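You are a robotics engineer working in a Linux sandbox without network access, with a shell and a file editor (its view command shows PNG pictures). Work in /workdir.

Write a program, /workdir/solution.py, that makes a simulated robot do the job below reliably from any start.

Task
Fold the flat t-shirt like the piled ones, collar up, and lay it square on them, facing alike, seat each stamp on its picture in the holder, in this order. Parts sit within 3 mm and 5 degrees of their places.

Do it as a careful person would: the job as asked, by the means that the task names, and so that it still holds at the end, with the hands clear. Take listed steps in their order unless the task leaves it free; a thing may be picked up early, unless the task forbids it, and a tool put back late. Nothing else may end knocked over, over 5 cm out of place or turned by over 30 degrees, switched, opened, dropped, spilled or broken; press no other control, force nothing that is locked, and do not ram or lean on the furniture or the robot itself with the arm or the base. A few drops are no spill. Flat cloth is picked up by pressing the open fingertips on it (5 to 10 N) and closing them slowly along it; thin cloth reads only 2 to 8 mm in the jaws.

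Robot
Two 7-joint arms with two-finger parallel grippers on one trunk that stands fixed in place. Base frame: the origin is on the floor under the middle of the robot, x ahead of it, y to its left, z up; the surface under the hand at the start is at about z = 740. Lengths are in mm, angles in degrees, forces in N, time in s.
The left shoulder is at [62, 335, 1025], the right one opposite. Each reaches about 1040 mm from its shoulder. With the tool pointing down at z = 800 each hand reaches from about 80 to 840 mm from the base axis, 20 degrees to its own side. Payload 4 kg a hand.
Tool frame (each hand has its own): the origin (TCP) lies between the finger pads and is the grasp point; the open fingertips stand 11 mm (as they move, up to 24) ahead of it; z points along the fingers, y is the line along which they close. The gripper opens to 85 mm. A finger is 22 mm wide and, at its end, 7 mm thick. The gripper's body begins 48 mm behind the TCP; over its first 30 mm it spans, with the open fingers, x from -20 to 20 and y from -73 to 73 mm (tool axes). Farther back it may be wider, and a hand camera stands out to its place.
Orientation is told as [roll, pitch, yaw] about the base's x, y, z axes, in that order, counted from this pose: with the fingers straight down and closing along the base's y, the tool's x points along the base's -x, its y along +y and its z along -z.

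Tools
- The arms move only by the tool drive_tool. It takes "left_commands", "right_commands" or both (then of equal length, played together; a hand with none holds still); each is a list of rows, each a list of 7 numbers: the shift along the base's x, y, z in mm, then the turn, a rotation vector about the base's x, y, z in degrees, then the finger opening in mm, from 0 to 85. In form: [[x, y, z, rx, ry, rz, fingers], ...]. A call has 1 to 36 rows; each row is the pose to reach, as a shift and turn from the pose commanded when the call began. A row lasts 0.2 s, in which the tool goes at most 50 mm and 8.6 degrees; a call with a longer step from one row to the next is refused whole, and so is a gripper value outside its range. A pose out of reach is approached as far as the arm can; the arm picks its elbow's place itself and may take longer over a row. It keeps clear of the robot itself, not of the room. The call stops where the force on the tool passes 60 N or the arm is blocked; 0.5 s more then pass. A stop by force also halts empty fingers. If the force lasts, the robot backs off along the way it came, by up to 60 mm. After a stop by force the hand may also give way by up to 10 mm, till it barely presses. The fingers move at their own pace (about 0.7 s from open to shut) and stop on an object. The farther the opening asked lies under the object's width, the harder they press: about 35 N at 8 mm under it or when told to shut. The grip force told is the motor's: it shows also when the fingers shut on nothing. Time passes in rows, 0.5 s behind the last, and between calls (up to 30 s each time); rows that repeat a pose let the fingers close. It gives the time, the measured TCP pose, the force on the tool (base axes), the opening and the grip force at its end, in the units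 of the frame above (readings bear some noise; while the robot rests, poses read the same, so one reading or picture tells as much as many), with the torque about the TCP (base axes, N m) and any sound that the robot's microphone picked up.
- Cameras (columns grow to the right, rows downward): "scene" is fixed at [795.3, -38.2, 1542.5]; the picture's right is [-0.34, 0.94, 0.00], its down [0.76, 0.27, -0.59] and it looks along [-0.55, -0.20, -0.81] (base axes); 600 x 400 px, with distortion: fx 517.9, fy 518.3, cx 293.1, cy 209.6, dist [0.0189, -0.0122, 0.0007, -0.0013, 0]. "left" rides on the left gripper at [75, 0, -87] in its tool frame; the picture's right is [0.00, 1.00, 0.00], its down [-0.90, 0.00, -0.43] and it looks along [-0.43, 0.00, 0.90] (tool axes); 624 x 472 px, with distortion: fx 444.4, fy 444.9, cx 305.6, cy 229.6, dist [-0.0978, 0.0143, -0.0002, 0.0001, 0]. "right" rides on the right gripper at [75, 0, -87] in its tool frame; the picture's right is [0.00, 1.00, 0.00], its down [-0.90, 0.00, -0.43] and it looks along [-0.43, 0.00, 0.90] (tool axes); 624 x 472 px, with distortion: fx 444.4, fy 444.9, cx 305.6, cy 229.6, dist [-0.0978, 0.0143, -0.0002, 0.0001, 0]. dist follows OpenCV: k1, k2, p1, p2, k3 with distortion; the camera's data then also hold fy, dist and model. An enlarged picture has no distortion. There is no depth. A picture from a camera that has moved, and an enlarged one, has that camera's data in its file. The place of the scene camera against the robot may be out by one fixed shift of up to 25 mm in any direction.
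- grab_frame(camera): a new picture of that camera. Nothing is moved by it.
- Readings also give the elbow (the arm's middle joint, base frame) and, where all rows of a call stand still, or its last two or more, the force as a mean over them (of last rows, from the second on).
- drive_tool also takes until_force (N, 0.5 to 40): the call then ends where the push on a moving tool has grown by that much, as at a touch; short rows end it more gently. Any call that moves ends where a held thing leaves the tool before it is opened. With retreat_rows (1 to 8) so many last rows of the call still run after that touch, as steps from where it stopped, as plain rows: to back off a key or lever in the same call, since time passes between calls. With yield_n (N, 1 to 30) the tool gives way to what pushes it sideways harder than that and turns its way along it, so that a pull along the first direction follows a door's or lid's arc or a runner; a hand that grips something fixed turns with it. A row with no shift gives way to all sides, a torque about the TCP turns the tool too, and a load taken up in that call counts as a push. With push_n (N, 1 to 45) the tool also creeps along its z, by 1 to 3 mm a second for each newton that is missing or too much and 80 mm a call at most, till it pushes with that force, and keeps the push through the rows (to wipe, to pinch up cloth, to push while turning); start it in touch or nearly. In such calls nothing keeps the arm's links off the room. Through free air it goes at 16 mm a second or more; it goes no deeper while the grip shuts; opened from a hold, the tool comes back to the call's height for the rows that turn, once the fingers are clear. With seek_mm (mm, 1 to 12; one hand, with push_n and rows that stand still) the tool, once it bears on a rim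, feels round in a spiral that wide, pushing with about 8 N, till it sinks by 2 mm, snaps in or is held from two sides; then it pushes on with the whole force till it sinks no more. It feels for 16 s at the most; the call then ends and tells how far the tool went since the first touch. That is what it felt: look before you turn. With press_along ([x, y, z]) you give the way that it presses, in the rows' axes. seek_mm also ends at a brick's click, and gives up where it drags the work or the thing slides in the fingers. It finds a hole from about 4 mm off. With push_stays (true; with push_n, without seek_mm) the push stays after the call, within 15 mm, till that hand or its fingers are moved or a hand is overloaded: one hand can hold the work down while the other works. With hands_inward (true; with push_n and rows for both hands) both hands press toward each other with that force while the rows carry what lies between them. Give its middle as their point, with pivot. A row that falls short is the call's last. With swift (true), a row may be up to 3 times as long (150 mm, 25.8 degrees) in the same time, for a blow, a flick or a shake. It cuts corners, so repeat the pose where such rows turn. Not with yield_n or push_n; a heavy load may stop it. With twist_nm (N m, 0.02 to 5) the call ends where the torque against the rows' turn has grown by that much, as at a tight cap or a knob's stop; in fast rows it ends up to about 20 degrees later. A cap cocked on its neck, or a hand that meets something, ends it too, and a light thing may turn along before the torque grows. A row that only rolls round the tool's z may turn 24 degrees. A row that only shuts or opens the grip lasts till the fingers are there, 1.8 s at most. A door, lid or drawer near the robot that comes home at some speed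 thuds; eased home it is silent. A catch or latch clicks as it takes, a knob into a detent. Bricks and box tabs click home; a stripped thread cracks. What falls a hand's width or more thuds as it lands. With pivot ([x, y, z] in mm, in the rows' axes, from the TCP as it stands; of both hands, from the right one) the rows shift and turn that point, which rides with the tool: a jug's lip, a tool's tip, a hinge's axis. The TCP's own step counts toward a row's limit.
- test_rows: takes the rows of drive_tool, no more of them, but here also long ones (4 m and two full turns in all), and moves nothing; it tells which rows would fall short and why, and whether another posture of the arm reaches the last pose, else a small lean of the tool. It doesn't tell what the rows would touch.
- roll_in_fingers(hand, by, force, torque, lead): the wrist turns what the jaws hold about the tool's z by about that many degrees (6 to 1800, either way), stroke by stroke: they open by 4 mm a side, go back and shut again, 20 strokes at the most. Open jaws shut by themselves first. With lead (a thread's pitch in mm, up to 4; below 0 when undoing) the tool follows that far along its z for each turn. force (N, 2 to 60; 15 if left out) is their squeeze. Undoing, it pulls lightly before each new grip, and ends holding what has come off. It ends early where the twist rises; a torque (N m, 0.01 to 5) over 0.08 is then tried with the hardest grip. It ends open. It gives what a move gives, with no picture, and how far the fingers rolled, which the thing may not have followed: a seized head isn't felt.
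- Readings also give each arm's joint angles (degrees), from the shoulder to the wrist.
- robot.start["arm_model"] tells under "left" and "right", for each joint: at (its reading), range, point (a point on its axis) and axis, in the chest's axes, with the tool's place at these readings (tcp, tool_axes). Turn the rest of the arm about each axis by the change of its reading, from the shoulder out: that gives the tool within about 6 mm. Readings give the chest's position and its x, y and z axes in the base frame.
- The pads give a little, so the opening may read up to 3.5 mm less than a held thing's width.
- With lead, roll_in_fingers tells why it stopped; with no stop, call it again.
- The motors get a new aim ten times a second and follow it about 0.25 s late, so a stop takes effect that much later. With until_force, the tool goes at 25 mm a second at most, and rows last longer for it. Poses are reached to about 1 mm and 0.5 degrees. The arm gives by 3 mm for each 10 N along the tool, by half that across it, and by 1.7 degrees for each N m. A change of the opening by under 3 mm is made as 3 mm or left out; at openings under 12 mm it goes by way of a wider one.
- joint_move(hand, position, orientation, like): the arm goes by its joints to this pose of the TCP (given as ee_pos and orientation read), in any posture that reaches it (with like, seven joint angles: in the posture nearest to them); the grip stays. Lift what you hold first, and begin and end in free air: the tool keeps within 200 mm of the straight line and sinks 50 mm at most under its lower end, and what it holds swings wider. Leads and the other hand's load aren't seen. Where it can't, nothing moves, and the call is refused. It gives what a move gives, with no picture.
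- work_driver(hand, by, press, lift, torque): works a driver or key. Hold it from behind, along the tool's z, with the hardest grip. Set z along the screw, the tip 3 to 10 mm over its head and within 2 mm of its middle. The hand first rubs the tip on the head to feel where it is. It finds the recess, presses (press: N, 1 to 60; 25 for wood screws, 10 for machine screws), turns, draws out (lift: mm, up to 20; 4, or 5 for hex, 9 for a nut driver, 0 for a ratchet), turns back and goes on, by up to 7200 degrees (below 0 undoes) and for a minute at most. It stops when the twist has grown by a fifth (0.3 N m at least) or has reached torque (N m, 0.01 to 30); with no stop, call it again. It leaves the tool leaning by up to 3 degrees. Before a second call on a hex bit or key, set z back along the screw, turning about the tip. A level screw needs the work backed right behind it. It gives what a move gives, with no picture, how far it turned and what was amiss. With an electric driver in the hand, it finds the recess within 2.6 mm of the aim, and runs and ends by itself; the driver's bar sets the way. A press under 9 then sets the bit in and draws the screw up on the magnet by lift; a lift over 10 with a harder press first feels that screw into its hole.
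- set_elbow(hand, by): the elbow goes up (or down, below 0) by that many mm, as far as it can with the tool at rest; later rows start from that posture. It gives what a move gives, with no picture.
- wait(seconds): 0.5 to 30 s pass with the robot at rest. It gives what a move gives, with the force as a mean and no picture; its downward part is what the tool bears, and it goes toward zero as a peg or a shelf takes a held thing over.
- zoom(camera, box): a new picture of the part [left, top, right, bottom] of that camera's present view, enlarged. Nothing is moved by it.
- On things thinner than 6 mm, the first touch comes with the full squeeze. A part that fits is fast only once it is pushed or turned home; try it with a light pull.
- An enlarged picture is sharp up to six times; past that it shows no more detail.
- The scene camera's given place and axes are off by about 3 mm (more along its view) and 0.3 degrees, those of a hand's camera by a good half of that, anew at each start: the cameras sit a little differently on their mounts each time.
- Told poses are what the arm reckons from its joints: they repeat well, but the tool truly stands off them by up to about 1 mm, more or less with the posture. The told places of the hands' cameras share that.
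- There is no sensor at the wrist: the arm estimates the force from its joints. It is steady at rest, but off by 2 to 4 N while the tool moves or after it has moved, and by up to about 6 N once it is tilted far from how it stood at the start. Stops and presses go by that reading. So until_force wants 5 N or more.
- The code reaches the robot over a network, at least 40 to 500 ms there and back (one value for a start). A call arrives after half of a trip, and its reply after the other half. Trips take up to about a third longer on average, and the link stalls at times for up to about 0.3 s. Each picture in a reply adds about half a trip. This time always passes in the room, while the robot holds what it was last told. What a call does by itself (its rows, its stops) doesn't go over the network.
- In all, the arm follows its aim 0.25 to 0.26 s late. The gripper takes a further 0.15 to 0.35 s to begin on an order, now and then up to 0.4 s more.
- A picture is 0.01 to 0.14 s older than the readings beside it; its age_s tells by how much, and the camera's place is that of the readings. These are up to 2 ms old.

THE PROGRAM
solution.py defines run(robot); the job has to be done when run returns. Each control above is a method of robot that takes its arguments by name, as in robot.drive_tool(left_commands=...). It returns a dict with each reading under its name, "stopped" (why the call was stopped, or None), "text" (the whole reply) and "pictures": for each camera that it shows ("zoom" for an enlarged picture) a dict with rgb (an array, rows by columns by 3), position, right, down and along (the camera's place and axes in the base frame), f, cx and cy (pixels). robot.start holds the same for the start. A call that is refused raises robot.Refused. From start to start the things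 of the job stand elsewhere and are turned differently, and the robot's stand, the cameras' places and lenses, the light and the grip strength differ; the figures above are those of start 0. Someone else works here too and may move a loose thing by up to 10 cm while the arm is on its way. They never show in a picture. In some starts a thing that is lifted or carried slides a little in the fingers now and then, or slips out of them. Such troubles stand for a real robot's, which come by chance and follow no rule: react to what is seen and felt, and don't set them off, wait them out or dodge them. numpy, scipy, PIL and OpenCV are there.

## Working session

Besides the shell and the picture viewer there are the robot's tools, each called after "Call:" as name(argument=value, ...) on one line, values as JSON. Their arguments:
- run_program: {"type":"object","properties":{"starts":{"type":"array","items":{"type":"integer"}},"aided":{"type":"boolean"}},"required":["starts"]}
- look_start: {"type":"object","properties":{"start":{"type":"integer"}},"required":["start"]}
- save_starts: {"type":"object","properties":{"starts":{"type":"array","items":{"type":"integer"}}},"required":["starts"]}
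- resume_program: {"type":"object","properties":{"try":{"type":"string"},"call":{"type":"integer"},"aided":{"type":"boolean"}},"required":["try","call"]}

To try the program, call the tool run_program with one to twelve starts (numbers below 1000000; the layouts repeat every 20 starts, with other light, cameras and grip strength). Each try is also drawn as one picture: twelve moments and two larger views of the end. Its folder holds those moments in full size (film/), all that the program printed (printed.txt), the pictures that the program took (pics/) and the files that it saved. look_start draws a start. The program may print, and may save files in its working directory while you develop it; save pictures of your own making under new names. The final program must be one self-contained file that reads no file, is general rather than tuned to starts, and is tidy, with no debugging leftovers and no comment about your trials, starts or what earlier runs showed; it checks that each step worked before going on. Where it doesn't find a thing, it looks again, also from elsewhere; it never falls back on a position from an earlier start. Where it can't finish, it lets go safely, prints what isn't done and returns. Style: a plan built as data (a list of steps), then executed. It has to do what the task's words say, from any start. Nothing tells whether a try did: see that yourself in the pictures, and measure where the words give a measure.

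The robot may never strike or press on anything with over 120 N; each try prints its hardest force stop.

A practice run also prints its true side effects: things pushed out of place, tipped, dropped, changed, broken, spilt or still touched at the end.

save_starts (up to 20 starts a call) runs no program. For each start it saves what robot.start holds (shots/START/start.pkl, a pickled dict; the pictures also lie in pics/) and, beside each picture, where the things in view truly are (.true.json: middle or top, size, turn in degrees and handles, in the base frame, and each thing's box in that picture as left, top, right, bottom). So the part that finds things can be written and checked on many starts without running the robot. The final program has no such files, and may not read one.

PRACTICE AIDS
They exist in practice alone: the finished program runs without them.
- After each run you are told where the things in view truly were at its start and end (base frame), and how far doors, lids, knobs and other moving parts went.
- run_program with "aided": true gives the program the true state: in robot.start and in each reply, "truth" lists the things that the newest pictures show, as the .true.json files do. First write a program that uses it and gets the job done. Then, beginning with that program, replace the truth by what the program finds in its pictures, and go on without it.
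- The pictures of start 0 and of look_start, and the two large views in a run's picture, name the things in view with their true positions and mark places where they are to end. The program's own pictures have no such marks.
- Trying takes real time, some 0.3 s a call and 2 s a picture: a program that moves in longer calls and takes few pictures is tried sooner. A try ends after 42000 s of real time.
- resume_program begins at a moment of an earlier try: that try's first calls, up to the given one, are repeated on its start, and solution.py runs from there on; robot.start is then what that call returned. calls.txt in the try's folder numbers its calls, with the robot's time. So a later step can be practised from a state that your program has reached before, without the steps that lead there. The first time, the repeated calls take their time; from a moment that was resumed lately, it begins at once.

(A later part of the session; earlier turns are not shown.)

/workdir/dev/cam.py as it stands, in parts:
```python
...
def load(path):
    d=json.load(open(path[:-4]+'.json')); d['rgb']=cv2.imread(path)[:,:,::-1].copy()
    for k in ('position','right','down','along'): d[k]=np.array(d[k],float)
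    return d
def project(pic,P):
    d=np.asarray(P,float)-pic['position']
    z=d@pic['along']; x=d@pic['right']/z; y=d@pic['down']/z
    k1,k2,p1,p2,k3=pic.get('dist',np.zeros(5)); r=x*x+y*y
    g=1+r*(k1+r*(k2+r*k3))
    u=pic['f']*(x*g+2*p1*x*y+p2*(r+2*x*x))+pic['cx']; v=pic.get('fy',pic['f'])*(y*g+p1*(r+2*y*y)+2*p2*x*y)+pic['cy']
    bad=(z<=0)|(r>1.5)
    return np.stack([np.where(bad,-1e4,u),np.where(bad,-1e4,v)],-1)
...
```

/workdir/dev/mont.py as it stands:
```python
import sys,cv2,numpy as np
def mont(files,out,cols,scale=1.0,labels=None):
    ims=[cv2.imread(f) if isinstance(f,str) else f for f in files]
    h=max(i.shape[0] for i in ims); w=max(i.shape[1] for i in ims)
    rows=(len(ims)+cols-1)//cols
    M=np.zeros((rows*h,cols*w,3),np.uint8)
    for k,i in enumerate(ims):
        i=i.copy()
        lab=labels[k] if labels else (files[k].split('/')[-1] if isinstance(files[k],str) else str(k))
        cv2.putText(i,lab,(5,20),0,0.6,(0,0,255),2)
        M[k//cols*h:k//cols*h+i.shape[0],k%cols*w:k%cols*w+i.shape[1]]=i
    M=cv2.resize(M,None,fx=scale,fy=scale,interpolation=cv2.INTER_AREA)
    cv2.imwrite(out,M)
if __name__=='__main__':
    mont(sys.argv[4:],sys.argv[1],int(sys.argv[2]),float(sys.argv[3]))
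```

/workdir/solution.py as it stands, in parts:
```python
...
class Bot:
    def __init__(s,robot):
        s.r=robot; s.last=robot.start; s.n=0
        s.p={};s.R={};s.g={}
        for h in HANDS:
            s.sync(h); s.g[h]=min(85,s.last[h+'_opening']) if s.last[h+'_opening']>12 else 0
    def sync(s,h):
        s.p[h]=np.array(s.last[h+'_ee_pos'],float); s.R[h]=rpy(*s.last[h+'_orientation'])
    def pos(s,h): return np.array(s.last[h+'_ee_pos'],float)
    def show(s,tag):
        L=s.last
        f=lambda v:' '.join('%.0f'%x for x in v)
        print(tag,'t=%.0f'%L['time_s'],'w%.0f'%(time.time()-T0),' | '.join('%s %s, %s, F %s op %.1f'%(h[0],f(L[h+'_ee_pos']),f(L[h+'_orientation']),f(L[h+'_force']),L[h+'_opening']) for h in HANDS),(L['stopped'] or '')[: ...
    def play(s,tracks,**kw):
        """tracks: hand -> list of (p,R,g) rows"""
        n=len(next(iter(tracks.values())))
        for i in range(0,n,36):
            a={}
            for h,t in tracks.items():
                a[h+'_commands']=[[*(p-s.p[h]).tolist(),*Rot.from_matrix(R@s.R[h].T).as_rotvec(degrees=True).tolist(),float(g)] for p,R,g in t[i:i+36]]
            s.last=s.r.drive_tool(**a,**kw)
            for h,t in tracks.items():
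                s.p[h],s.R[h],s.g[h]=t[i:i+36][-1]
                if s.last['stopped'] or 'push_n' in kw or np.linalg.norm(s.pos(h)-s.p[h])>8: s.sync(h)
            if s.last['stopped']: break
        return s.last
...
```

View /workdir/dev/m.jpg

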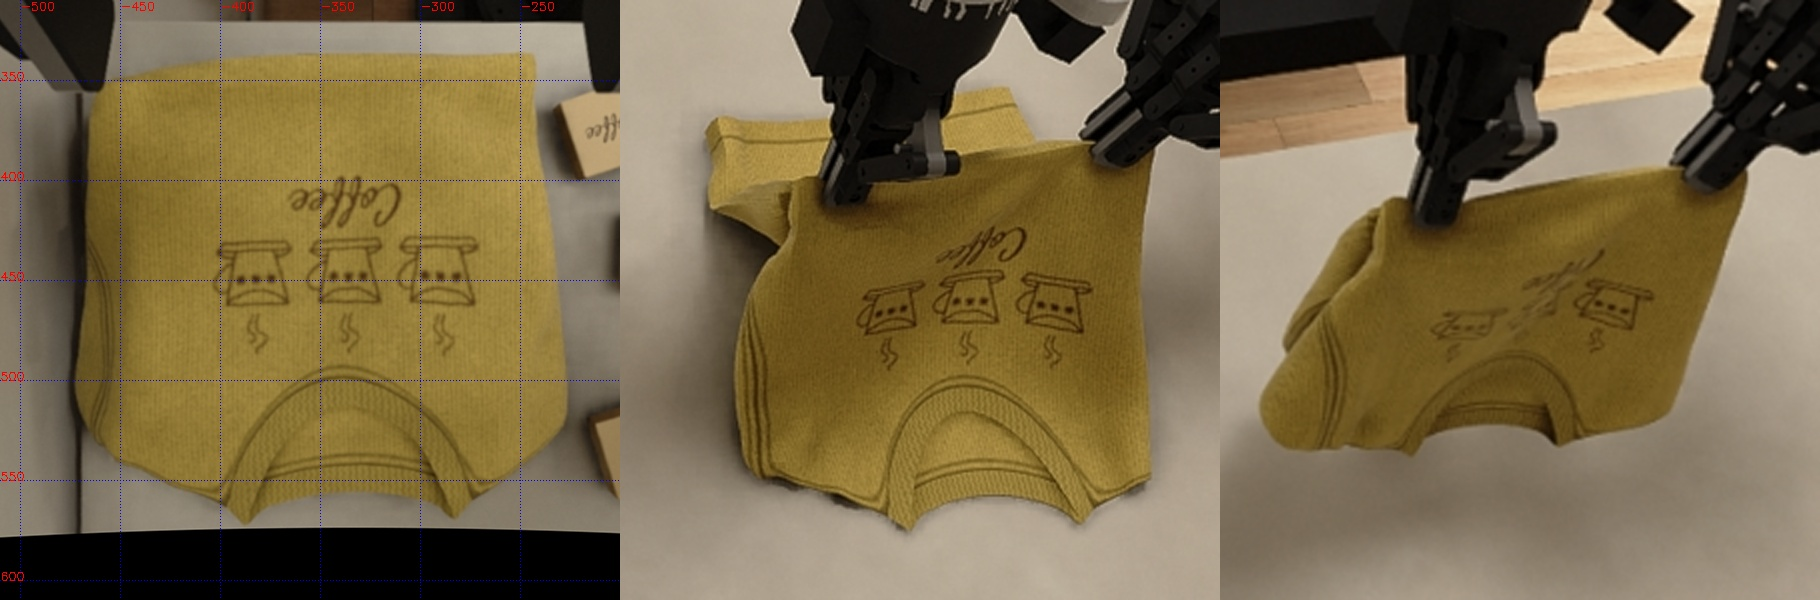

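```bash
cd /workdir; python3 - <<'E'
import sys,pickle,json; sys.path.insert(0,'dev')
from cam import *
for s in range(20):
    d=pickle.load(open(f'shots/{s}/start.pkl','rb'))['pictures']; out=[]
    for c in ('left','right'):
        T=json.load(open(f'shots/{s}/pics/000_{c}.true.json'))['things']
        rgb=cv2.GaussianBlur(d[c]['rgb'].astype(np.float32),(0,0),1.0)+4
        R,G,B=rgb.transpose(2,0,1); I=(2*G-R-B)/G; W=(R-B)/G
        lit=G>0.33*np.percentile(G,90)
        t=np.median(I[lit&(I<0.22)]); cl=cv2.erode((lit&(I>t+0.2)).astype(np.uint8),np.ones((9,9)))>0
        tb=cv2.erode((lit&(I<t+0.2)).astype(np.uint8),np.ones((9,9)))>0
        st=[]
        for x in T:
            if x['name'].startswith('wooden'):
                u,v=project(d[c],[*x['centre'][:2],759]).astype(int)
                if 10<u<614 and 10<v<280: st.append('%.2f/%.2f'%(np.median(I[v-9:v+9,u-9:u+9])-t,np.median(W[v-9:v+9,u-9:u+9])-np.median(W[tb])))
        out.append('t %.2f tmax %.2f cloth %s st %s'%(t,np.percentile(I[tb],99.9)-t,np.round(np.percentile(I[cl],[1,50])-t,2) if cl.any() else '',' '.join(st)))
    print(s,' | '.join(out))
E
```

```text
0 t 0.07 tmax 0.12 cloth [0.26 0.3 ] st 0.07/0.28 | t 0.05 tmax 0.07 cloth [0.3  0.32] st 
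1 t 0.06 tmax 0.13 cloth [0.24 0.28] st 0.07/0.29 | t 0.02 tmax 0.07 cloth [0.29 0.33] st 
2 t 0.03 tmax 0.03 cloth [0.22 0.25] st  | t 0.04 tmax 0.08 cloth [0.24 0.27] st 0.07/0.21
3 t 0.03 tmax 0.11 cloth [0.24 0.26] st 0.06/0.32 | t 0.01 tmax 0.07 cloth [0.24 0.3 ] st 0.03/0.23 0.04/0.25 0.06/0.29
4 t 0.05 tmax 0.15 cloth [0.26 0.3 ] st 0.09/0.31 0.12/0.46 | t 0.06 tmax 0.13 cloth [0.26 0.35] st 0.06/0.25 0.08/0.29 0.11/0.42
5 t 0.03 tmax 0.16 cloth [0.29 0.34] st 0.08/0.30 | t 0.04 tmax 0.08 cloth [0.28 0.35] st 0.06/0.24 0.07/0.26
6 t 0.04 tmax 0.02 cloth [0.24 0.28] st  | t 0.05 tmax 0.12 cloth [0.27 0.31] st 0.05/0.22 0.05/0.25
7 t 0.03 tmax 0.13 cloth [0.23 0.25] st 0.05/0.22 0.06/0.28 | t 0.03 tmax 0.12 cloth [0.27 0.33] st 
8 t -0.00 tmax 0.13 cloth [0.26 0.3 ] st 0.07/0.29 0.10/0.41 | t 0.01 tmax 0.10 cloth [0.3  0.36] st 0.09/0.39
9 t 0.05 tmax 0.09 cloth [0.26 0.3 ] st  | t 0.04 tmax 0.07 cloth [0.24 0.27] st 
10 t 0.06 tmax 0.13 cloth [0.24 0.27] st 0.07/0.32 0.09/0.36 | t 0.07 tmax 0.09 cloth [0.24 0.31] st 0.05/0.29 0.07/0.32 0.06/0.28
11 t 0.09 tmax 0.17 cloth [0.26 0.31] st 0.08/0.29 0.11/0.36 | t 0.08 tmax 0.09 cloth [0.28 0.33] st 
12 t 0.07 tmax 0.12 cloth [0.24 0.28] st  | t 0.06 tmax 0.08 cloth [0.22 0.32] st 0.07/0.21
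13 t 0.07 tmax 0.14 cloth [0.25 0.28] st 0.07/0.29 | t 0.08 tmax 0.07 cloth [0.29 0.32] st 0.05/0.26
14 t 0.06 tmax 0.07 cloth [0.24 0.28] st  | t 0.05 tmax 0.07 cloth [0.25 0.29] st 0.05/0.23
15 t 0.04 tmax 0.12 cloth [0.23 0.25] st 0.05/0.27 0.08/0.34 | t 0.04 tmax 0.09 cloth [0.26 0.32] st 0.05/0.27 0.08/0.36
16 t 0.10 tmax 0.11 cloth [0.22 0.25] st 0.08/0.24 0.09/0.30 | t 0.11 tmax 0.11 cloth [0.23 0.33] st 0.08/0.20 0.09/0.27
17 t 0.09 tmax 0.16 cloth [0.25 0.27] st 0.05/0.23 | t 0.08 tmax 0.11 cloth [0.25 0.3 ] st 0.06/0.24
18 t 0.07 tmax 0.13 cloth [0.25 0.29] st 0.06/0.28 | t 0.05 tmax 0.05 cloth [0.28 0.31] st 0.03/0.25
19 t 0.00 tmax 0.02 cloth [0.24 0.26] st  | t 0.04 tmax 0.10 cloth [0.25 0.29] st 0.08/0.11
```

```bash
cd /workdir; mkdir -p src; cat > src/a_base.py <<'E'
"""Fold a t-shirt onto its pile, then seat three stamps in their holder.

Lengths are in mm and angles in degrees, in the robot's base frame.
"""
import math
from collections import namedtuple

import cv2
import numpy as np
from scipy import ndimage, optimize
from scipy.spatial.transform import Rotation

HANDS = ("left", "right")
TABLE = 740.0        # height of the table top
FINGERTIP = 24.0     # the shut fingertips stand this far ahead of the TCP
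CAMERA_MOUNT = np.array([75.0, 0.0, -87.0])
CAMERA_TILT = 25.0   # with this lean of the tool its camera looks straight down
DOWN = np.diag([-1.0, 1.0, -1.0])


class Trouble(Exception):
    """A step cannot be finished."""


# ---------------------------------------------------------------- geometry

Pose = namedtuple("Pose", "place axes opening")


def heading(angle):
    return np.array([math.cos(math.radians(angle)), math.sin(math.radians(angle))])


def bearing(vector):
    return math.degrees(math.atan2(vector[1], vector[0]))


def wrapped(angle, period=360.0):
    return (angle + period / 2) % period - period / 2


def leaning(lean):
    """The rotation that swings downward fingers toward the level vector `lean`, by its length."""
    return Rotation.from_rotvec([lean[1], -lean[0], 0.0], degrees=True).as_matrix()


def tool_axes(yaw, lean=(0.0, 0.0)):
    return leaning(lean) @ Rotation.from_euler("z", yaw, degrees=True).as_matrix() @ DOWN


def attitude(axes):
    """Yaw and lean of tool axes; the yaw lies in the range through which the wrists can turn."""
    level = axes[:2, 2]
    lean = level / max(np.linalg.norm(level), 1e-9) * math.degrees(math.acos(np.clip(-axes[2, 2], -1, 1)))
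    yaw = bearing(-(leaning(lean).T @ axes)[:2, 0])
    return np.array([(yaw + 45) % 360 - 45, *lean])


def tips_at(point, axes, opening):
    """The pose that has the lowest corner of the fingertips at the height of `point`."""
    corner = np.array([0.0, 0.0, 11.0 * abs(axes[2, 0])])
    return Pose(np.asarray(point, float) + corner - FINGERTIP * axes[:, 2], axes, opening)


def camera_over(spot, height, yaw=180.0):
    """The pose in which a hand's camera looks straight down on `spot` from `height` over the table."""
    axes = tool_axes(yaw, -CAMERA_TILT * heading(yaw))
    return Pose(np.array([*spot, TABLE + height]) - axes @ CAMERA_MOUNT, axes, 85.0)


class Frame:
    """Level axes: `along` points at the angle, `across` to the left of it."""

    def __init__(self, origin, angle):
        self.origin, self.angle = np.array(origin, float), angle
        self.along, self.across = heading(angle), heading(angle + 90)

    def spot(self, along, across):
        return self.origin + np.multiply.outer(along, self.along) + np.multiply.outer(across, self.across)

    def point(self, along, across, height):
        return np.array([*self.spot(along, across), TABLE + height])

    def local(self, spots):
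        return (np.asarray(spots)[..., :2] - self.origin) @ np.array([self.along, self.across]).T


# ---------------------------------------------------------------- the arms

class Arms:
    """Moves the hands through poses and keeps the latest readings."""

    def __init__(self, robot):
        self.robot, self.readings = robot, robot.start
        self.asked = {hand: 85.0 for hand in HANDS}

    def pose(self, hand):
        turn = Rotation.from_euler("xyz", self.readings[hand + "_orientation"], degrees=True)
        return Pose(np.array(self.readings[hand + "_ee_pos"], float), turn.as_matrix() @ DOWN, self.asked[hand])

    def tips(self, hand):
        pose = self.pose(hand)
        return pose.place + FINGERTIP * pose.axes[:, 2]

    def opening(self, hand):
        return self.readings[hand + "_opening"]

    def picture(self, camera):
        return self.robot.grab_frame(camera=camera)["pictures"][camera]

    def drive(self, rows, **options):
        """Plays one call of poses for each hand in `rows`; tells why it stopped, or None."""
        commands = {}
        for hand, poses in rows.items():
            start = self.pose(hand)
            commands[hand + "_commands"] = [
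                [*(pose.place - start.place).tolist(),
                 *Rotation.from_matrix(pose.axes @ start.axes.T).as_rotvec(degrees=True).tolist(),
                 float(pose.opening)] for pose in poses]
            self.asked[hand] = poses[-1].opening
        self.readings = self.robot.drive_tool(**commands, **options)
        return self.readings["stopped"]

    def rows_through(self, ways, pace):
        hands = [hand for hand in HANDS if any(hand in way for way in ways)]
        last = {hand: self.pose(hand) for hand in hands}
        rows = {hand: [] for hand in hands}
        for way in ways:
            goal = {**last, **way}
            shifts = {hand: goal[hand].place - last[hand].place for hand in hands}
            turns = {hand: attitude(goal[hand].axes) - attitude(last[hand].axes) for hand in hands}
            count = max(1, *(math.ceil(np.linalg.norm(shift) / pace) for shift in shifts.values()),
                        *(math.ceil(np.linalg.norm(turn) / 7.0) for turn in turns.values()))
            for hand in hands:
                for share in np.arange(1, count + 1) / count:
                    yaw, *lean = attitude(last[hand].axes) + share * turns[hand]
                    rows[hand].append(Pose(last[hand].place + share * shifts[hand], tool_axes(yaw, lean),
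                                           goal[hand].opening))
            last = goal
        return rows

    def move(self, *ways, pace=40.0, **options):
        """Goes through the ways, each a dict from hand to pose, at `pace` mm a row; tells why it stopped, or None."""
        rows = self.rows_through(ways, pace)
        count = len(next(iter(rows.values())))
        for first in range(0, count, 36):
            part = {hand: poses[first:first + 36] for hand, poses in rows.items()}
            stopped = self.drive(part, **options)
            if stopped:
                return stopped
            if any(self.miss(hand, poses[-1]) > 12 for hand, poses in part.items()):
                return "a hand fell short of its aim"
        return None

    def miss(self, hand, pose):
        return np.linalg.norm(self.pose(hand).place - pose.place)

    def go(self, *ways, pace=40.0):
        """A move that has to arrive."""
        stopped = self.move(*ways, pace=pace)
        if stopped:
            raise Trouble("a move ended early: " + stopped)

    def shifted(self, hand, shift, opening=None):
        pose = self.pose(hand)
        return Pose(pose.place + shift, pose.axes, pose.opening if opening is None else opening)

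    def set_fingers(self, hands, openings, **options):
        """Takes the fingers through the openings while the hands stand still."""
        return self.drive({hand: [self.shifted(hand, 0.0, opening) for opening in openings] for hand in hands},
                          **options)


# ---------------------------------------------------------------- pictures

def project(picture, points):
    """Columns and rows at which points show in a picture; far outside it for points out of view."""
    offset = np.asarray(points, float) - picture["position"]
    depth = np.maximum(offset @ picture["along"], 1e-6)
    x, y = offset @ picture["right"] / depth, offset @ picture["down"] / depth
    k1, k2, p1, p2, k3 = picture.get("dist", np.zeros(5))
    r2 = x * x + y * y
    gain = 1 + r2 * (k1 + r2 * (k2 + r2 * k3))
    column = picture["f"] * (x * gain + 2 * p1 * x * y + p2 * (r2 + 2 * x * x)) + picture["cx"]
    row = picture.get("fy", picture["f"]) * (y * gain + p1 * (r2 + 2 * y * y) + 2 * p2 * x * y) + picture["cy"]
    return np.where((r2 < 1.5)[..., None], np.stack([column, row], -1), -1e4)


def back_project(picture, pixels, height):
    """The spots, at a height over the table, that pixels show."""
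    lens = np.array([[picture["f"], 0, picture["cx"]], [0, picture.get("fy", picture["f"]), picture["cy"]], [0, 0, 1]])
    flat = cv2.undistortPoints(np.array(pixels, float).reshape(-1, 1, 2), lens,
                               np.array(picture.get("dist", np.zeros(5)), float)).reshape(-1, 2)
    rays = flat[:, :1] * picture["right"] + flat[:, 1:] * picture["down"] + picture["along"]
    return (picture["position"] + rays * (TABLE + height - picture["position"][2]) / rays[:, 2:])[:, :2]


def sample(picture, layer, spots, height):
    """Values of a picture-sized layer at a 2-D array of spots, at a height over the table."""
    points = np.concatenate([spots, np.full((*spots.shape[:-1], 1), TABLE + height)], -1)
    pixels = project(picture, points).astype(np.float32)
    return cv2.remap(layer, pixels[..., 0], pixels[..., 1], cv2.INTER_LINEAR, borderMode=cv2.BORDER_REPLICATE)


Colours = namedtuple("Colours", "yellow warm bright hidden")


def colours(picture, blur=1.0):
    """How much yellower and warmer than the table each pixel is, and which ones the black gripper hides."""
    red, green, blue = (cv2.GaussianBlur(picture["rgb"].astype(np.float32), (0, 0), blur) + 4).transpose(2, 0, 1)
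    yellow, warm = (2 * green - red - blue) / green, (red - blue) / green
    bright = np.maximum(np.maximum(red, green), blue)
    lit = bright > 0.3 * np.percentile(bright, 90)
    table = lit & (yellow < 0.22) & (np.abs(warm - 0.1) < 0.4)
    if table.sum() > 500:
        yellow, warm = yellow - np.median(yellow[table]), warm - np.median(warm[table])
    labels, _ = ndimage.label(ndimage.binary_opening(~lit & (np.abs(warm) < 0.35), iterations=3))
    hidden = np.isin(labels, labels[-1][labels[-1] > 0])
    return Colours(yellow, warm, bright, hidden)


Blob = namedtuple("Blob", "rim area middle whole")


def blobs(picture, mask, hidden, height, least_area):
    """The patches of a mask as seen at a height over the table, largest first."""
    unseen = ndimage.binary_dilation(np.pad(hidden[1:-1, 1:-1], 1, constant_values=True), iterations=4)
    found = []
    for contour in cv2.findContours(mask.astype(np.uint8), cv2.RETR_EXTERNAL, cv2.CHAIN_APPROX_NONE)[0]:
        if len(contour) < 30:
            continue
        rim = back_project(picture, contour, height)
        moments = cv2.moments(rim.astype(np.float32))
        if moments["m00"] > least_area:
            middle = np.array([moments["m10"], moments["m01"]]) / moments["m00"]
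            found.append(Blob(rim, moments["m00"], middle, not unseen[contour[:, 0, 1], contour[:, 0, 0]].any()))
    return sorted(found, key=lambda blob: -blob.area)


def edge_angle(rim, reach=8):
    """The angle, within 45 degrees of the x axis, that most of a rim runs along or across."""
    chords = np.roll(rim, -reach, 0) - np.roll(rim, reach, 0)
    angles = np.degrees(np.arctan2(chords[:, 1], chords[:, 0]))
    trials = np.arange(-45, 45, 0.25)
    votes = np.exp(-(wrapped(angles[:, None] - trials, 90) / 5) ** 2).sum(0)
    return float(trials[votes.argmax()])

E
cat > src/b_cloth.py <<'E'

# ---------------------------------------------------------------- seeing cloth

PILE_TOP = 40.0      # height of the pile over the table
PILE_RIM = 32.0      # height at which its outline shows


class Outline:
    """A shirt from above, flat or folded, in a frame at the middle of its near edge that points to the collar."""

    def __init__(self, blob):
        self.area, self.middle = blob.area, blob.middle
        self.trace(blob.rim, Frame(blob.middle, edge_angle(blob.rim)))
        body = np.arange(0.12 * self.length, min(0.8 * self.length, 225))
        centres = (self.edge(1, body) + self.edge(-1, body)) / 2
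        slope, offset = np.polyfit(body, centres, 1)
        near = np.median(self.near(offset + np.arange(-60, 60)))
        self.trace(blob.rim, Frame(self.frame.spot(near, offset + slope * near),
                                   self.frame.angle + math.degrees(math.atan(slope))))
        self.find_collar()

    def trace(self, rim, frame):
        local = frame.local(rim)
        if not hasattr(self, "frame"):
            frame = Frame(frame.spot(local[:, 0].min(), 0.0), frame.angle)
            local = frame.local(rim)
        self.frame, self.rim, self.length = frame, local, local[:, 0].max()

    def extreme(self, axis, sign, places):
        """The rim's outermost coordinate along an axis, at places on the other axis."""
        near = np.abs(self.rim[:, 1 - axis] - np.asarray(places, float)[..., None]) < 1.6
        values = np.where(near, sign * self.rim[:, axis], -np.inf).max(-1)
        return sign * np.where(np.isfinite(values), values, 0.0)

    def edge(self, side, along):
        return self.extreme(1, side, along)

    def near(self, across):
        return self.extreme(0, -1, across)

    def far(self, across):
        return self.extreme(0, 1, across)

    def width(self, first, last):
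        along = np.arange(first, last)
        return float(np.median(self.edge(1, along) - self.edge(-1, along)))

    def find_collar(self):
        """The collar is a notch between two peaks in the far edge."""
        across = np.arange(-160, 161)
        far = ndimage.gaussian_filter1d(self.far(across), 1.5)
        middles = np.arange(70, len(across) - 70)
        peaks = np.max([far[middles - half] + far[middles + half] for half in range(46, 62)], 0) / 2
        best = middles[peaks.argmax()]
        self.collar, self.notch = float(across[best]), float(peaks.max() - far[best])

    def __str__(self):
        return "%.0f x %.0f mm at %.0f, %.0f, turned %.1f degrees" % (
            self.length, np.ptp(self.rim[:, 1]), *self.frame.spot(self.length / 2, 0.0), self.frame.angle)


def cloth_blobs(picture, height):
    seen = colours(picture)
    mask = ndimage.binary_opening((seen.yellow > 0.16) & (seen.warm > 0.3) & ~seen.hidden, iterations=2)
    return blobs(picture, mask, seen.hidden, height, 6000)


def find_cloth(arms, hand, spots, height, camera_height, fits):
    """Looks down on the spots in turn, and again from over any cloth that the picture cuts, till one fits."""
    for spot in spots:
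        for _ in range(3):
            arms.move({hand: camera_over(spot, camera_height)})
            found = sorted(cloth_blobs(arms.picture(hand), height), key=lambda blob: np.linalg.norm(blob.middle - spot))
            for blob in found:
                if blob.whole and fits(blob):
                    return Outline(blob)
            cut = [blob for blob in found if not blob.whole and np.linalg.norm(blob.middle - spot) < 250]
            if not cut:
                break
            spot = within_view(hand, cut[0].middle - [25, 0])
    return None


def within_view(hand, spot):
    """The nearest spot that a hand can look down on, clear of the trunk, the wall and the other hand."""
    return np.clip(spot, *{"left": ([380, 0], [680, 320]), "right": ([350, -330], [680, -120])}[hand])


def look_at_shirt(job):
    spots = [(520, 100), (620, 120), (440, 220)]
    if job.shirt:
        spots.insert(0, within_view("left", job.shirt.frame.spot(0.45 * job.shirt.length, 0.0)))
    job.shirt = find_cloth(job.arms, "left", spots, 5.0, 570,
                           lambda blob: blob.area > 45000 and np.ptp(blob.rim[:, 0]) > 300)
    if job.shirt is None:
        raise Trouble("the shirt is not to be seen lying open")
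    return job.shirt


def find_pile(job, height):
    spots = [(420, -310), (560, -310), (400, -150)]
    if job.pile:
        spots.insert(0, within_view("right", job.pile.middle))
    pile = find_cloth(job.arms, "right", spots, height, 450,
                      lambda blob: blob.area > 25000 and np.ptp(blob.rim, axis=0).max() < 340)
    if pile is None:
        raise Trouble("the pile is not to be seen")
    return pile


def survey(job):
    """Turns both cameras to the table, well clear of the wall, and finds the pile and the shirt."""
    arms = job.arms
    clear = {"left": np.array([480.0, 200.0, 1080.0]), "right": np.array([450.0, -260.0, 1060.0])}
    arms.go(*({hand: Pose(clear[hand], tool_axes(yaw), 85.0) for hand in HANDS} for yaw in (0, 180)))
    job.pile = find_pile(job, PILE_RIM)
    shirt = look_at_shirt(job)
    job.body_width = shirt.width(30, 200)
    print("pile:", job.pile)
    print("shirt:", shirt)


# ---------------------------------------------------------------- handling cloth

PINCH = 40.0           # opening with which the fingertips are set on the cloth
HEM_HALF = 84.0        # distance of a side fold from the shirt's middle at the hem ...
SHOULDER_HALF = 78.0   # ... and at the shoulder; folds spread a little when the shirt hangs


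def holds_cloth(arms):
    return all(arms.opening(hand) > 1.5 for hand in HANDS)


def pinch(arms, spots, axes):
    """Presses the open fingertips on the cloth at the spots and closes them along it."""
    def over(height):
        return {hand: tips_at([*spots[hand], TABLE + height], axes[hand], PINCH) for hand in HANDS}
    arms.go(over(150), over(35))
    arms.go(over(6), pace=10)
    arms.set_fingers(HANDS, [PINCH, PINCH, 28, 16, 0], push_n=7)
    return holds_cloth(arms)


def tuck_side(job, side):
    """Lifts the shirt by a fold line till the side hangs, and lays it down again with the side beneath."""
    arms, shirt = job.arms, job.shirt
    hem_across = float(np.median(shirt.edge(side, np.arange(15, 60)))) - side * (job.body_width / 2 - HEM_HALF)
    shoulder_across = shirt.collar + side * SHOULDER_HALF
    spots = {"right": shirt.frame.spot(shirt.near(hem_across) + 18, hem_across),
             "left": shirt.frame.spot(shirt.far(shoulder_across + side * 15) - 20, shoulder_across)}
    line = Frame(spots["right"], bearing(spots["left"] - spots["right"]))
    axes = {"right": tool_axes(180 + line.angle), "left": tool_axes(180 + line.angle, 22 * line.along)}
    if not pinch(arms, spots, axes):
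        raise Trouble("the pinch missed")
    held = {hand: line.local(arms.tips(hand))[0] for hand in HANDS}
    held["left"] += 2

    def at(inward, height, opening=0.0):
        return {hand: tips_at(line.point(held[hand], -side * inward, height), axes[hand], opening) for hand in HANDS}
    arms.go(at(140, 172), pace=28)
    arms.go(at(95, 135), at(35, 50), pace=25)
    arms.go(at(-2, 10), pace=15)
    arms.set_fingers(HANDS, [20])
    arms.go(at(-6, 40, 20), pace=15)
    arms.go(at(-6, 200, 20))
    arms.go({"right": camera_over(within_view("right", job.pile.middle), 450)})
    print("shirt:", look_at_shirt(job))


def fold_onto_pile(job):
    """Lifts the strip by its middle line, so that it hangs in half, and lays it on the pile, collar end first."""
    arms, strip = job.arms, job.shirt
    job.pile = find_pile(job, PILE_RIM)
    fold = (strip.length - 10) / 2
    near_fold = np.arange(fold - 20, fold + 20)
    edges = {"left": np.median(strip.edge(1, near_fold)), "right": np.median(strip.edge(-1, near_fold))}
    source = Frame(strip.frame.spot(fold, (edges["left"] + edges["right"]) / 2), strip.frame.angle)
    target = job.pile.frame
    half = (edges["left"] - edges["right"]) / 2
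    side_lean = {"left": 36.0, "right": 6.0}

    def axes(frame, hand, pitch):
        return leaning(pitch * frame.along) @ tool_axes(270 + frame.angle, -side_lean[hand] * frame.across)
    spots = {"left": source.spot(0.0, half - 20), "right": source.spot(0.0, 16 - half)}
    arms.go({"left": Pose(source.point(0, 170, 300), axes(source, "left", 0), PINCH),
             "right": Pose(source.point(-60, -200, 300), axes(source, "right", 0), PINCH)})
    if not pinch(arms, spots, {hand: axes(source, hand, 0) for hand in HANDS}):
        raise Trouble("the pinch missed")
    held = {hand: source.local(arms.tips(hand))[1] for hand in HANDS}

    def at(frame, along, height, pitch, opening=0.0):
        return {hand: tips_at(frame.point(along, held[hand], height), axes(frame, hand, pitch), opening)
                for hand in HANDS}
    arms.go(at(source, 0, 130, 10), at(source, 0, 280, 18), pace=25)
    arms.go(at(target, 255, 280, 18), pace=35)
    arms.go(at(target, 255, PILE_TOP + 212, 18), at(target, 190, PILE_TOP + 158, 14),
            at(target, 110, PILE_TOP + 90, 3), pace=20)
    arms.go(at(target, 20, PILE_TOP + 22, -12), pace=18)
    arms.set_fingers(HANDS, [24])
    arms.go(at(target, 13, PILE_TOP + 55, -12, 24), pace=15)
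    arms.go(at(target, 50, PILE_TOP + 190, -8, 24))
    arms.go({"left": camera_over((480, 200), 450), "right": Pose(np.array([450.0, -260.0, 1060.0]), tool_axes(250), 85.0)})
    print("top:", find_pile(job, PILE_TOP + 8))

E
cat > src/z_plan.py <<'E'

class Job:
    def __init__(self, robot):
        self.arms = Arms(robot)
        self.shirt = self.pile = self.body_width = None


PLAN = [
    ("find the shirt and the pile", survey, ()),
    ("fold the left side under", tuck_side, (1,)),
    ("fold the right side under", tuck_side, (-1,)),
    ("fold the shirt in half onto the pile", fold_onto_pile, ()),
]


def run(robot):
    job = Job(robot)
    for name, step, arguments in PLAN:
        try:
            step(job, *arguments)
        except Trouble as trouble:
            print("not done:", name, trouble)
            return
E
cat > dev/dbg.py <<'E'

# ---- development only
import time as _time, sys as _sys
_T0=_time.time(); _drive=Arms.drive; _N=[0]; HOOK=[None]
def _logged(self,rows,**o):
    r=_drive(self,rows,**o); L=self.readings; f=lambda v:' '.join('%.0f'%x for x in v)
    fr=_sys._getframe(1)
    while fr.f_code.co_name in ('move','go','set_fingers'): fr=fr.f_back
    print('  #%s t%.0f w%.0f'%(fr.f_code.co_name[:8],L['time_s'],_time.time()-_T0),' | '.join('%s %s F %s op %.1f'%(h[0],f(self.tips(h)),f(L[h+'_force']),L[h+'_opening']) for h in rows),(r or '')[:160],flush=True)
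    if HOOK[0]: HOOK[0](self,fr.f_code.co_name,rows,o)
    return r
Arms.drive=_logged
def zoom_at(arms,P,half):
    pic=arms.robot.start['pictures'].get('scene') or arms.picture('scene')
    arms.robot.start['pictures']['scene']=pic
    x,y=project(pic,P); r=half*pic['f']/((np.array(P)-pic['position'])@pic['along'])
    x=np.clip(x,r,600-r); y=np.clip(y,r*.75,400-r*.75)
    if x>-1e3: arms.robot.zoom(camera='scene',box=[int(max(0,x-r)),int(max(0,y-r*.75)),int(min(600,x+r)),int(min(400,y+r*.75))])
def hook_cloth(arms,name,rows,o):
    if name in ('tuck_side','fold_onto_pile') and arms.asked['left']==0:
        P=(arms.tips('left')+arms.tips('right'))/2; P[2]=(P[2]+740)/2
        zoom_at(arms,P,300)
E
cat > build.sh <<'E'
#!/bin/sh
cd /workdir; cat src/*.py > solution.py; for f in "$@"; do cat dev/$f >> solution.py; done; python3 -m py_compile solution.py
E
chmod +x build.sh
cat > dev/t1.py <<'E'
HOOK[0]=hook_cloth
def peek(job):
    # look into the hem end of the strip from low down
    arms=job.arms; f=job.shirt.frame
    ax=tool_axes(0+f.angle,30*f.along)
    arms.go({'left':Pose(f.point(20,60,330),tool_axes(0),85.)})
    arms.move({'left':Pose(f.point(-110,0,130)-ax@CAMERA_MOUNT,ax,85.)})
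    arms.picture('left')
    arms.go({'left':Pose(f.point(60,60,330),tool_axes(0),85.)})
    arms.go({'left':camera_over(job.shirt.middle,570)})
PLAN.insert(3,('peek',peek,()))
E
./build.sh dbg.py dev/../t1.py 2>/dev/null; ./build.sh dbg.py t1.py
python3 - <<'E'
import sys; sys.path.insert(0,'dev'); sys.path.insert(0,'.')
from cam import load
import solution as S, numpy as np
for f,h in [('006_start6/pics/032_left',5),('006_start6/pics/016_left',5),('003_start0/pics/003_right',32),('003_start0/pics/002_left',5),('007_start6/pics/059_right',48)]:
    p=load('runs/'+f+'.png')
    for b in S.cloth_blobs(p,h):
        o=S.Outline(b); print(f,b.whole,int(b.area),o,'collar',o.collar,'notch %.1f'%o.notch,'w',o.width(30,200))
E
```

```text
006_start6/pics/032_left False 91360 443 x 217 mm at 584, 130, turned -2.3 degrees collar 12.0 notch 14.9 w 210.75571703487267
006_start6/pics/016_left False 116487 446 x 352 mm at 586, 126, turned -4.4 degrees collar 47.0 notch 15.2 w 248.797053021509
003_start0/pics/003_right True 37589 221 x 185 mm at 351, -353, turned -3.5 degrees collar 2.0 notch 11.7 w 181.839822617132
003_start0/pics/002_left False 147148 444 x 476 mm at 456, 131, turned 2.3 degrees collar 0.0 notch 14.6 w 327.7462984028781
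007_start6/pics/059_right False 53141 241 x 254 mm at 455, -352, turned 2.6 degrees collar 11.0 notch 14.7 w 242.56438633551687
```

Call:
run_program(starts=[6,4])

```text
start 6: the program ran to its end; ended at 137 s after 62 calls; force stops 0; side effects: none; picture: runs/008_start6/film.png
truly, at the start (base frame, mm): stamped yellow t-shirt middle [591.0, 140.0, 742.0], its own corners (two of the hem, then the upper outer ends) [[370.0, 320.0, 742.0], [350.0, -13.0, 742.0], [691.0, -119.0, 743.0], [720.0, 385.0, 743.0]], the middle of its top edge [794.0, 128.0, 742.0], 100% lying open; wooden coffee stamp middle [366.0, -186.0, 749.0], turned -71.0 degrees; wooden cup stamp middle [435.0, -152.0, 749.0], turned -93.0 degrees; wooden steam stamp middle [546.0, -167.0, 749.0], turned -73.0 degrees; folded yellow t-shirt middle [458.0, -348.0, 771.0], turned -89.0 degrees; folded yellow t-shirt middle [468.0, -344.0, 750.0], turned -92.0 degrees; blue stamp holder middle [660.0, -350.0, 747.0], turned -90.0 degrees; brown ink cube middle [770.0, -400.0, 749.0], turned -90.0 degrees
truly, at the end (base frame, mm): stamped yellow t-shirt middle [449.0, -354.0, 792.0], its own corners (two of the hem, then the upper outer ends) [[541.0, -232.0, 768.0], [557.0, -402.0, 788.0], [509.0, -326.0, 790.0], [500.0, -351.0, 787.0]], the middle of its top edge [560.0, -380.0, 786.0], 31% lying open; wooden coffee stamp middle [366.0, -186.0, 749.0], turned -71.0 degrees; wooden cup stamp middle [435.0, -152.0, 749.0], turned -93.0 degrees; wooden steam stamp middle [546.0, -167.0, 749.0], turned -73.0 degrees; folded yellow t-shirt middle [458.0, -348.0, 771.0], turned -89.0 degrees; folded yellow t-shirt middle [468.0, -344.0, 750.0], turned -92.0 degrees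; blue stamp holder middle [660.0, -350.0, 747.0], turned -90.0 degrees
sid t40 w195 r 431 -331 1058 F 0 -2 -1 op 85.3 
  #find_clo t42 w196 l 541 142 1178 F 0 1 -1 op 85.3 
shirt: 443 x 354 mm at 590, 124, turned -4.0 degrees
  #pinch t46 w199 l 767 69 779 F 1 0 -2 op 40.5 | r 383 88 775 F -0 -0 -1 op 40.0 
  #pinch t48 w202 l 767 71 750 F 1 1 1 op 40.5 | r 384 88 747 F -0 -0 -1 op 40.0 
  #pinch t55 w271 l 774 71 746 F 1 3 8 op 7.6 | r 385 89 742 F -0 -0 6 op 6.5 
  #tuck_sid t58 w293 l 779 209 908 F -0 0 -2 op 4.9 | r 389 225 907 F -0 -1 -0 op 3.5 
  #tuck_sid t60 w318 l 778 105 795 F 0 -0 -2 op 4.9 | r 387 123 791 F -0 -0 -0 op 3.5 
  #tuck_sid t62 w340 l 776 68 754 F -0 0 -1 op 4.9 | r 384 86 750 F 1 -1 -1 op 3.5 
  #tuck_sid t64 w357 l 776 68 754 F 0 0 -2 op 20.0 | r 384 86 750 F 0 -1 -1 op 19.7 
  #tuck_sid t65 w366 l 776 63 784 F 1 1 -0 op 20.0 | r 384 82 780 F -0 -1 -2 op 19.7 
  #tuck_sid t66 w367 l 776 65 944 F 1 1 -3 op 20.0 | r 384 81 941 F -1 -1 -1 op 19.7 
  #tuck_sid t70 w368 r 432 -330 1057 F 1 -2 0 op 85.3 
  #find_clo t73 w370 l 547 125 1178 F 1 1 -1 op 85.3 
shirt: 445 x 190 mm at 596, 149, turned -3.0 degrees
  #peek t80 w374 l 396 220 1047 F -0 -1 -1 op 85.3 
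  #peek t83 w376 l 385 160 811 F 0 2 -1 op 85.3 
  #peek t87 w379 l 437 219 1045 F 1 0 -1 op 85.3 
  #peek t93 w382 l 564 148 1178 F 1 1 -2 op 85.3 
  #find_clo t94 w383 r 433 -329 1058 F 1 -1 -1 op 85.3 
  #fold_ont t98 w386 l 598 304 1022 F 1 1 -1 op 40.5 | r 520 -51 1016 F 1 -0 -1 op 40.5 
  #pinch t100 w387 l 595 221 781 F 1 1 -1 op 40.5 | r 586 73 776 F -1 -1 -1 op 40.5 
  #pinch t102 w391 l 595 221 752 F 1 1 -1 op 40.5 | r 587 73 747 F 0 -1 -0 op 40.5 
  #pinch t109 w469 l 595 214 748 F 1 2 7 op 5.7 | r 589 74 745 F -1 -1 7 op 7.6 
  #fold_ont t112 w500 l 594 215 1022 F 2 2 -2 op 2.7 | r 585 73 1015 F 0 -2 0 op 7.3 
  #fold_ont t117 w542 l 599 -285 1026 F 2 -0 -3 op 2.7 | r 602 -424 1021 F 0 -1 -2 op 7.3 
  #fold_ont t122 w586 l 456 -286 876 F 2 2 -0 op 2.7 | r 456 -427 871 F -0 -2 -0 op 6.8 
  #fold_ont t124 w614 l 366 -287 809 F 2 0 1 op 2.7 | r 366 -427 803 F -1 -0 -1 op 6.8 
  #fold_ont t126 w633 l 365 -287 809 F 2 0 1 op 23.5 | r 367 -427 803 F -1 -1 -1 op 23.5 
  #fold_ont t127 w643 l 358 -287 841 F 2 2 -2 op 23.5 | r 358 -427 836 F -1 -0 -1 op 23.5 
  #fold_ont t129 w644 l 395 -286 976 F 1 -0 -1 op 23.5 | r 396 -428 970 F -1 -0 -1 op 23.5 
  #fold_ont t133 w646 l 459 200 1057 F 1 2 -1 op 84.8 | r 450 -260 1036 F -1 -1 -0 op 85.3 
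  #find_clo t136 w648 r 432 -330 1058 F 0 -1 -0 op 85.3 
top: 235 x 240 mm at 457, -357, turned -1.4 degrees

start 4: the program ran to its end; ended at 51 s after 22 calls; force stops 0; side effects: none; picture: runs/008_start4/film.png
truly, at the start (base frame, mm): stamped yellow t-shirt middle [490.0, 140.0, 742.0], its own corners (two of the hem, then the upper outer ends) [[258.0, 306.0, 742.0], [259.0, -27.0, 742.0], [606.0, -112.0, 743.0], [604.0, 393.0, 743.0]], the middle of its top edge [693.0, 141.0, 742.0], 100% lying open; wooden coffee stamp middle [259.0, -128.0, 749.0], turned -92.0 degrees; wooden cup stamp middle [373.0, -185.0, 749.0], turned -91.0 degrees; wooden steam stamp middle [453.0, -160.0, 749.0], turned -83.0 degrees; folded yellow t-shirt middle [359.0, -355.0, 771.0], turned -84.0 degrees; folded yellow t-shirt middle [371.0, -347.0, 750.0], turned -87.0 degrees; blue stamp holder middle [560.0, -350.0, 747.0], turned -90.0 degrees
truly, at the end (base frame, mm): stamped yellow t-shirt middle [491.0, 123.0, 745.0], its own corners (two of the hem, then the upper outer ends) [[259.0, 178.0, 742.0], [260.0, -7.0, 742.0], [607.0, -95.0, 742.0], [583.0, 102.0, 741.0]], the middle of its top edge [692.0, 158.0, 742.0], 77% lying open; wooden coffee stamp middle [259.0, -128.0, 749.0], turned -92.0 degrees; wooden cup stamp middle [373.0, -185.0, 749.0], turned -91.0 degrees; wooden steam stamp middle [453.0, -160.0, 749.0], turned -83.0 degrees; folded yellow t-shirt middle [359.0, -355.0, 771.0], turned -84.0 degrees; folded yellow t-shirt middle [371.0, -347.0, 750.0], turned -87.0 degrees; blue stamp holder middle [560.0, -350.0, 747.0], turned -90.0 degrees
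  #survey t7 w5 l 480 200 1056 F 1 1 0 op 85.2 | r 450 -260 1036 F 0 -1 -0 op 85.2 
  #find_clo t9 w6 r 399 -310 1059 F -2 0 -2 op 85.2 
  #find_clo t10 w8 r 328 -330 1057 F -1 -0 -1 op 85.2 
  #find_clo t13 w10 l 499 101 1177 F 1 0 -0 op 85.2 
  #find_clo t16 w12 l 438 140 1178 F 1 0 -0 op 85.2 
pile: 217 x 182 mm at 358, -355, turned 5.5 degrees
shirt: 446 x 514 mm at 483, 141, turned 0.1 degrees
  #pinch t21 w17 l 664 220 778 F 0 1 -0 op 40.0 | r 277 225 776 F -2 -1 -0 op 40.5 
  #pinch t22 w20 l 664 220 750 F -0 1 1 op 40.0 | r 278 224 746 F 0 1 -2 op 40.5 
  #pinch t31 w146 l 670 219 746 F -1 1 7 op 2.7 | r 279 226 742 F -0 0 8 op 5.6 
  #tuck_sid t34 w169 l 668 80 911 F -0 1 1 op 2.7 | r 276 82 906 F 1 1 -0 op 3.6 
  #tuck_sid t36 w191 l 672 185 795 F -0 1 0 op 2.7 | r 279 190 790 F -0 0 1 op 3.6 
  #tuck_sid t39 w215 l 672 224 754 F -1 2 1 op 2.7 | r 279 226 750 F -1 1 0 op 3.6 
  #tuck_sid t42 w237 l 671 222 754 F -0 0 0 op 20.1 | r 279 227 750 F -0 1 -1 op 20.4 
  #tuck_sid t44 w244 l 671 226 785 F -1 2 -1 op 20.1 | r 279 230 780 F -0 -0 -1 op 20.4 
  #tuck_sid t46 w245 l 672 226 945 F 1 1 -1 op 20.1 | r 279 231 940 F -1 0 -0 op 20.4 
  #tuck_sid t50 w248 r 328 -280 1046 F -1 0 -0 op 85.2 stopped in row 15 (right hand): the arm was blocked (upper arm on something outside); the commanded pose is now the measured one
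not done: fold the left side under a move ended early: stopped in row 15 (right hand): the arm was blocked (upper arm on something outside); the commanded pose is now the measured one
```

```bash
cd /workdir; ls runs | tail -3
```

```text
007_start6
008_start4
008_start6
```

```bash
cd /workdir; ls -l --time-style=full-iso runs/008_start*/printed.txt runs/008_start*/solution.py solution.py| cut -c30-; ls runs/008_start6/pics/*.png | xargs -n1 basename | tr '\n' ' '; python3 dev/mont.py dev/m.jpg 4 0.72 $(ls runs/008_start6/pics/*.png | grep -v 000_ | tail -16 | sed -n '1,2p;4,6p;8,16p'| tail -11) runs/008_start4/film/11*
```

```text
0 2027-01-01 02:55:42.263796472 +0000 runs/008_start4/printed.txt
3 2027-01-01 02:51:33.959158440 +0000 runs/008_start4/solution.py
1 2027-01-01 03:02:22.449348416 +0000 runs/008_start6/printed.txt
3 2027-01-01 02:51:33.483658841 +0000 runs/008_start6/solution.py
3 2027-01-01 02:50:53.827263099 +0000 solution.py
000_left.png 000_right.png 000_scene.png 004_right.png 006_left.png 008_left.png 015_zoom.png 017_zoom.png 019_zoom.png 028_left.png 035_zoom.png 037_zoom.png 040_zoom.png 047_left.png 051_left.png 057_right.png 065_zoom.png 068_zoom.png 070_zoom.png 073_zoom.png 080_right.png 
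```

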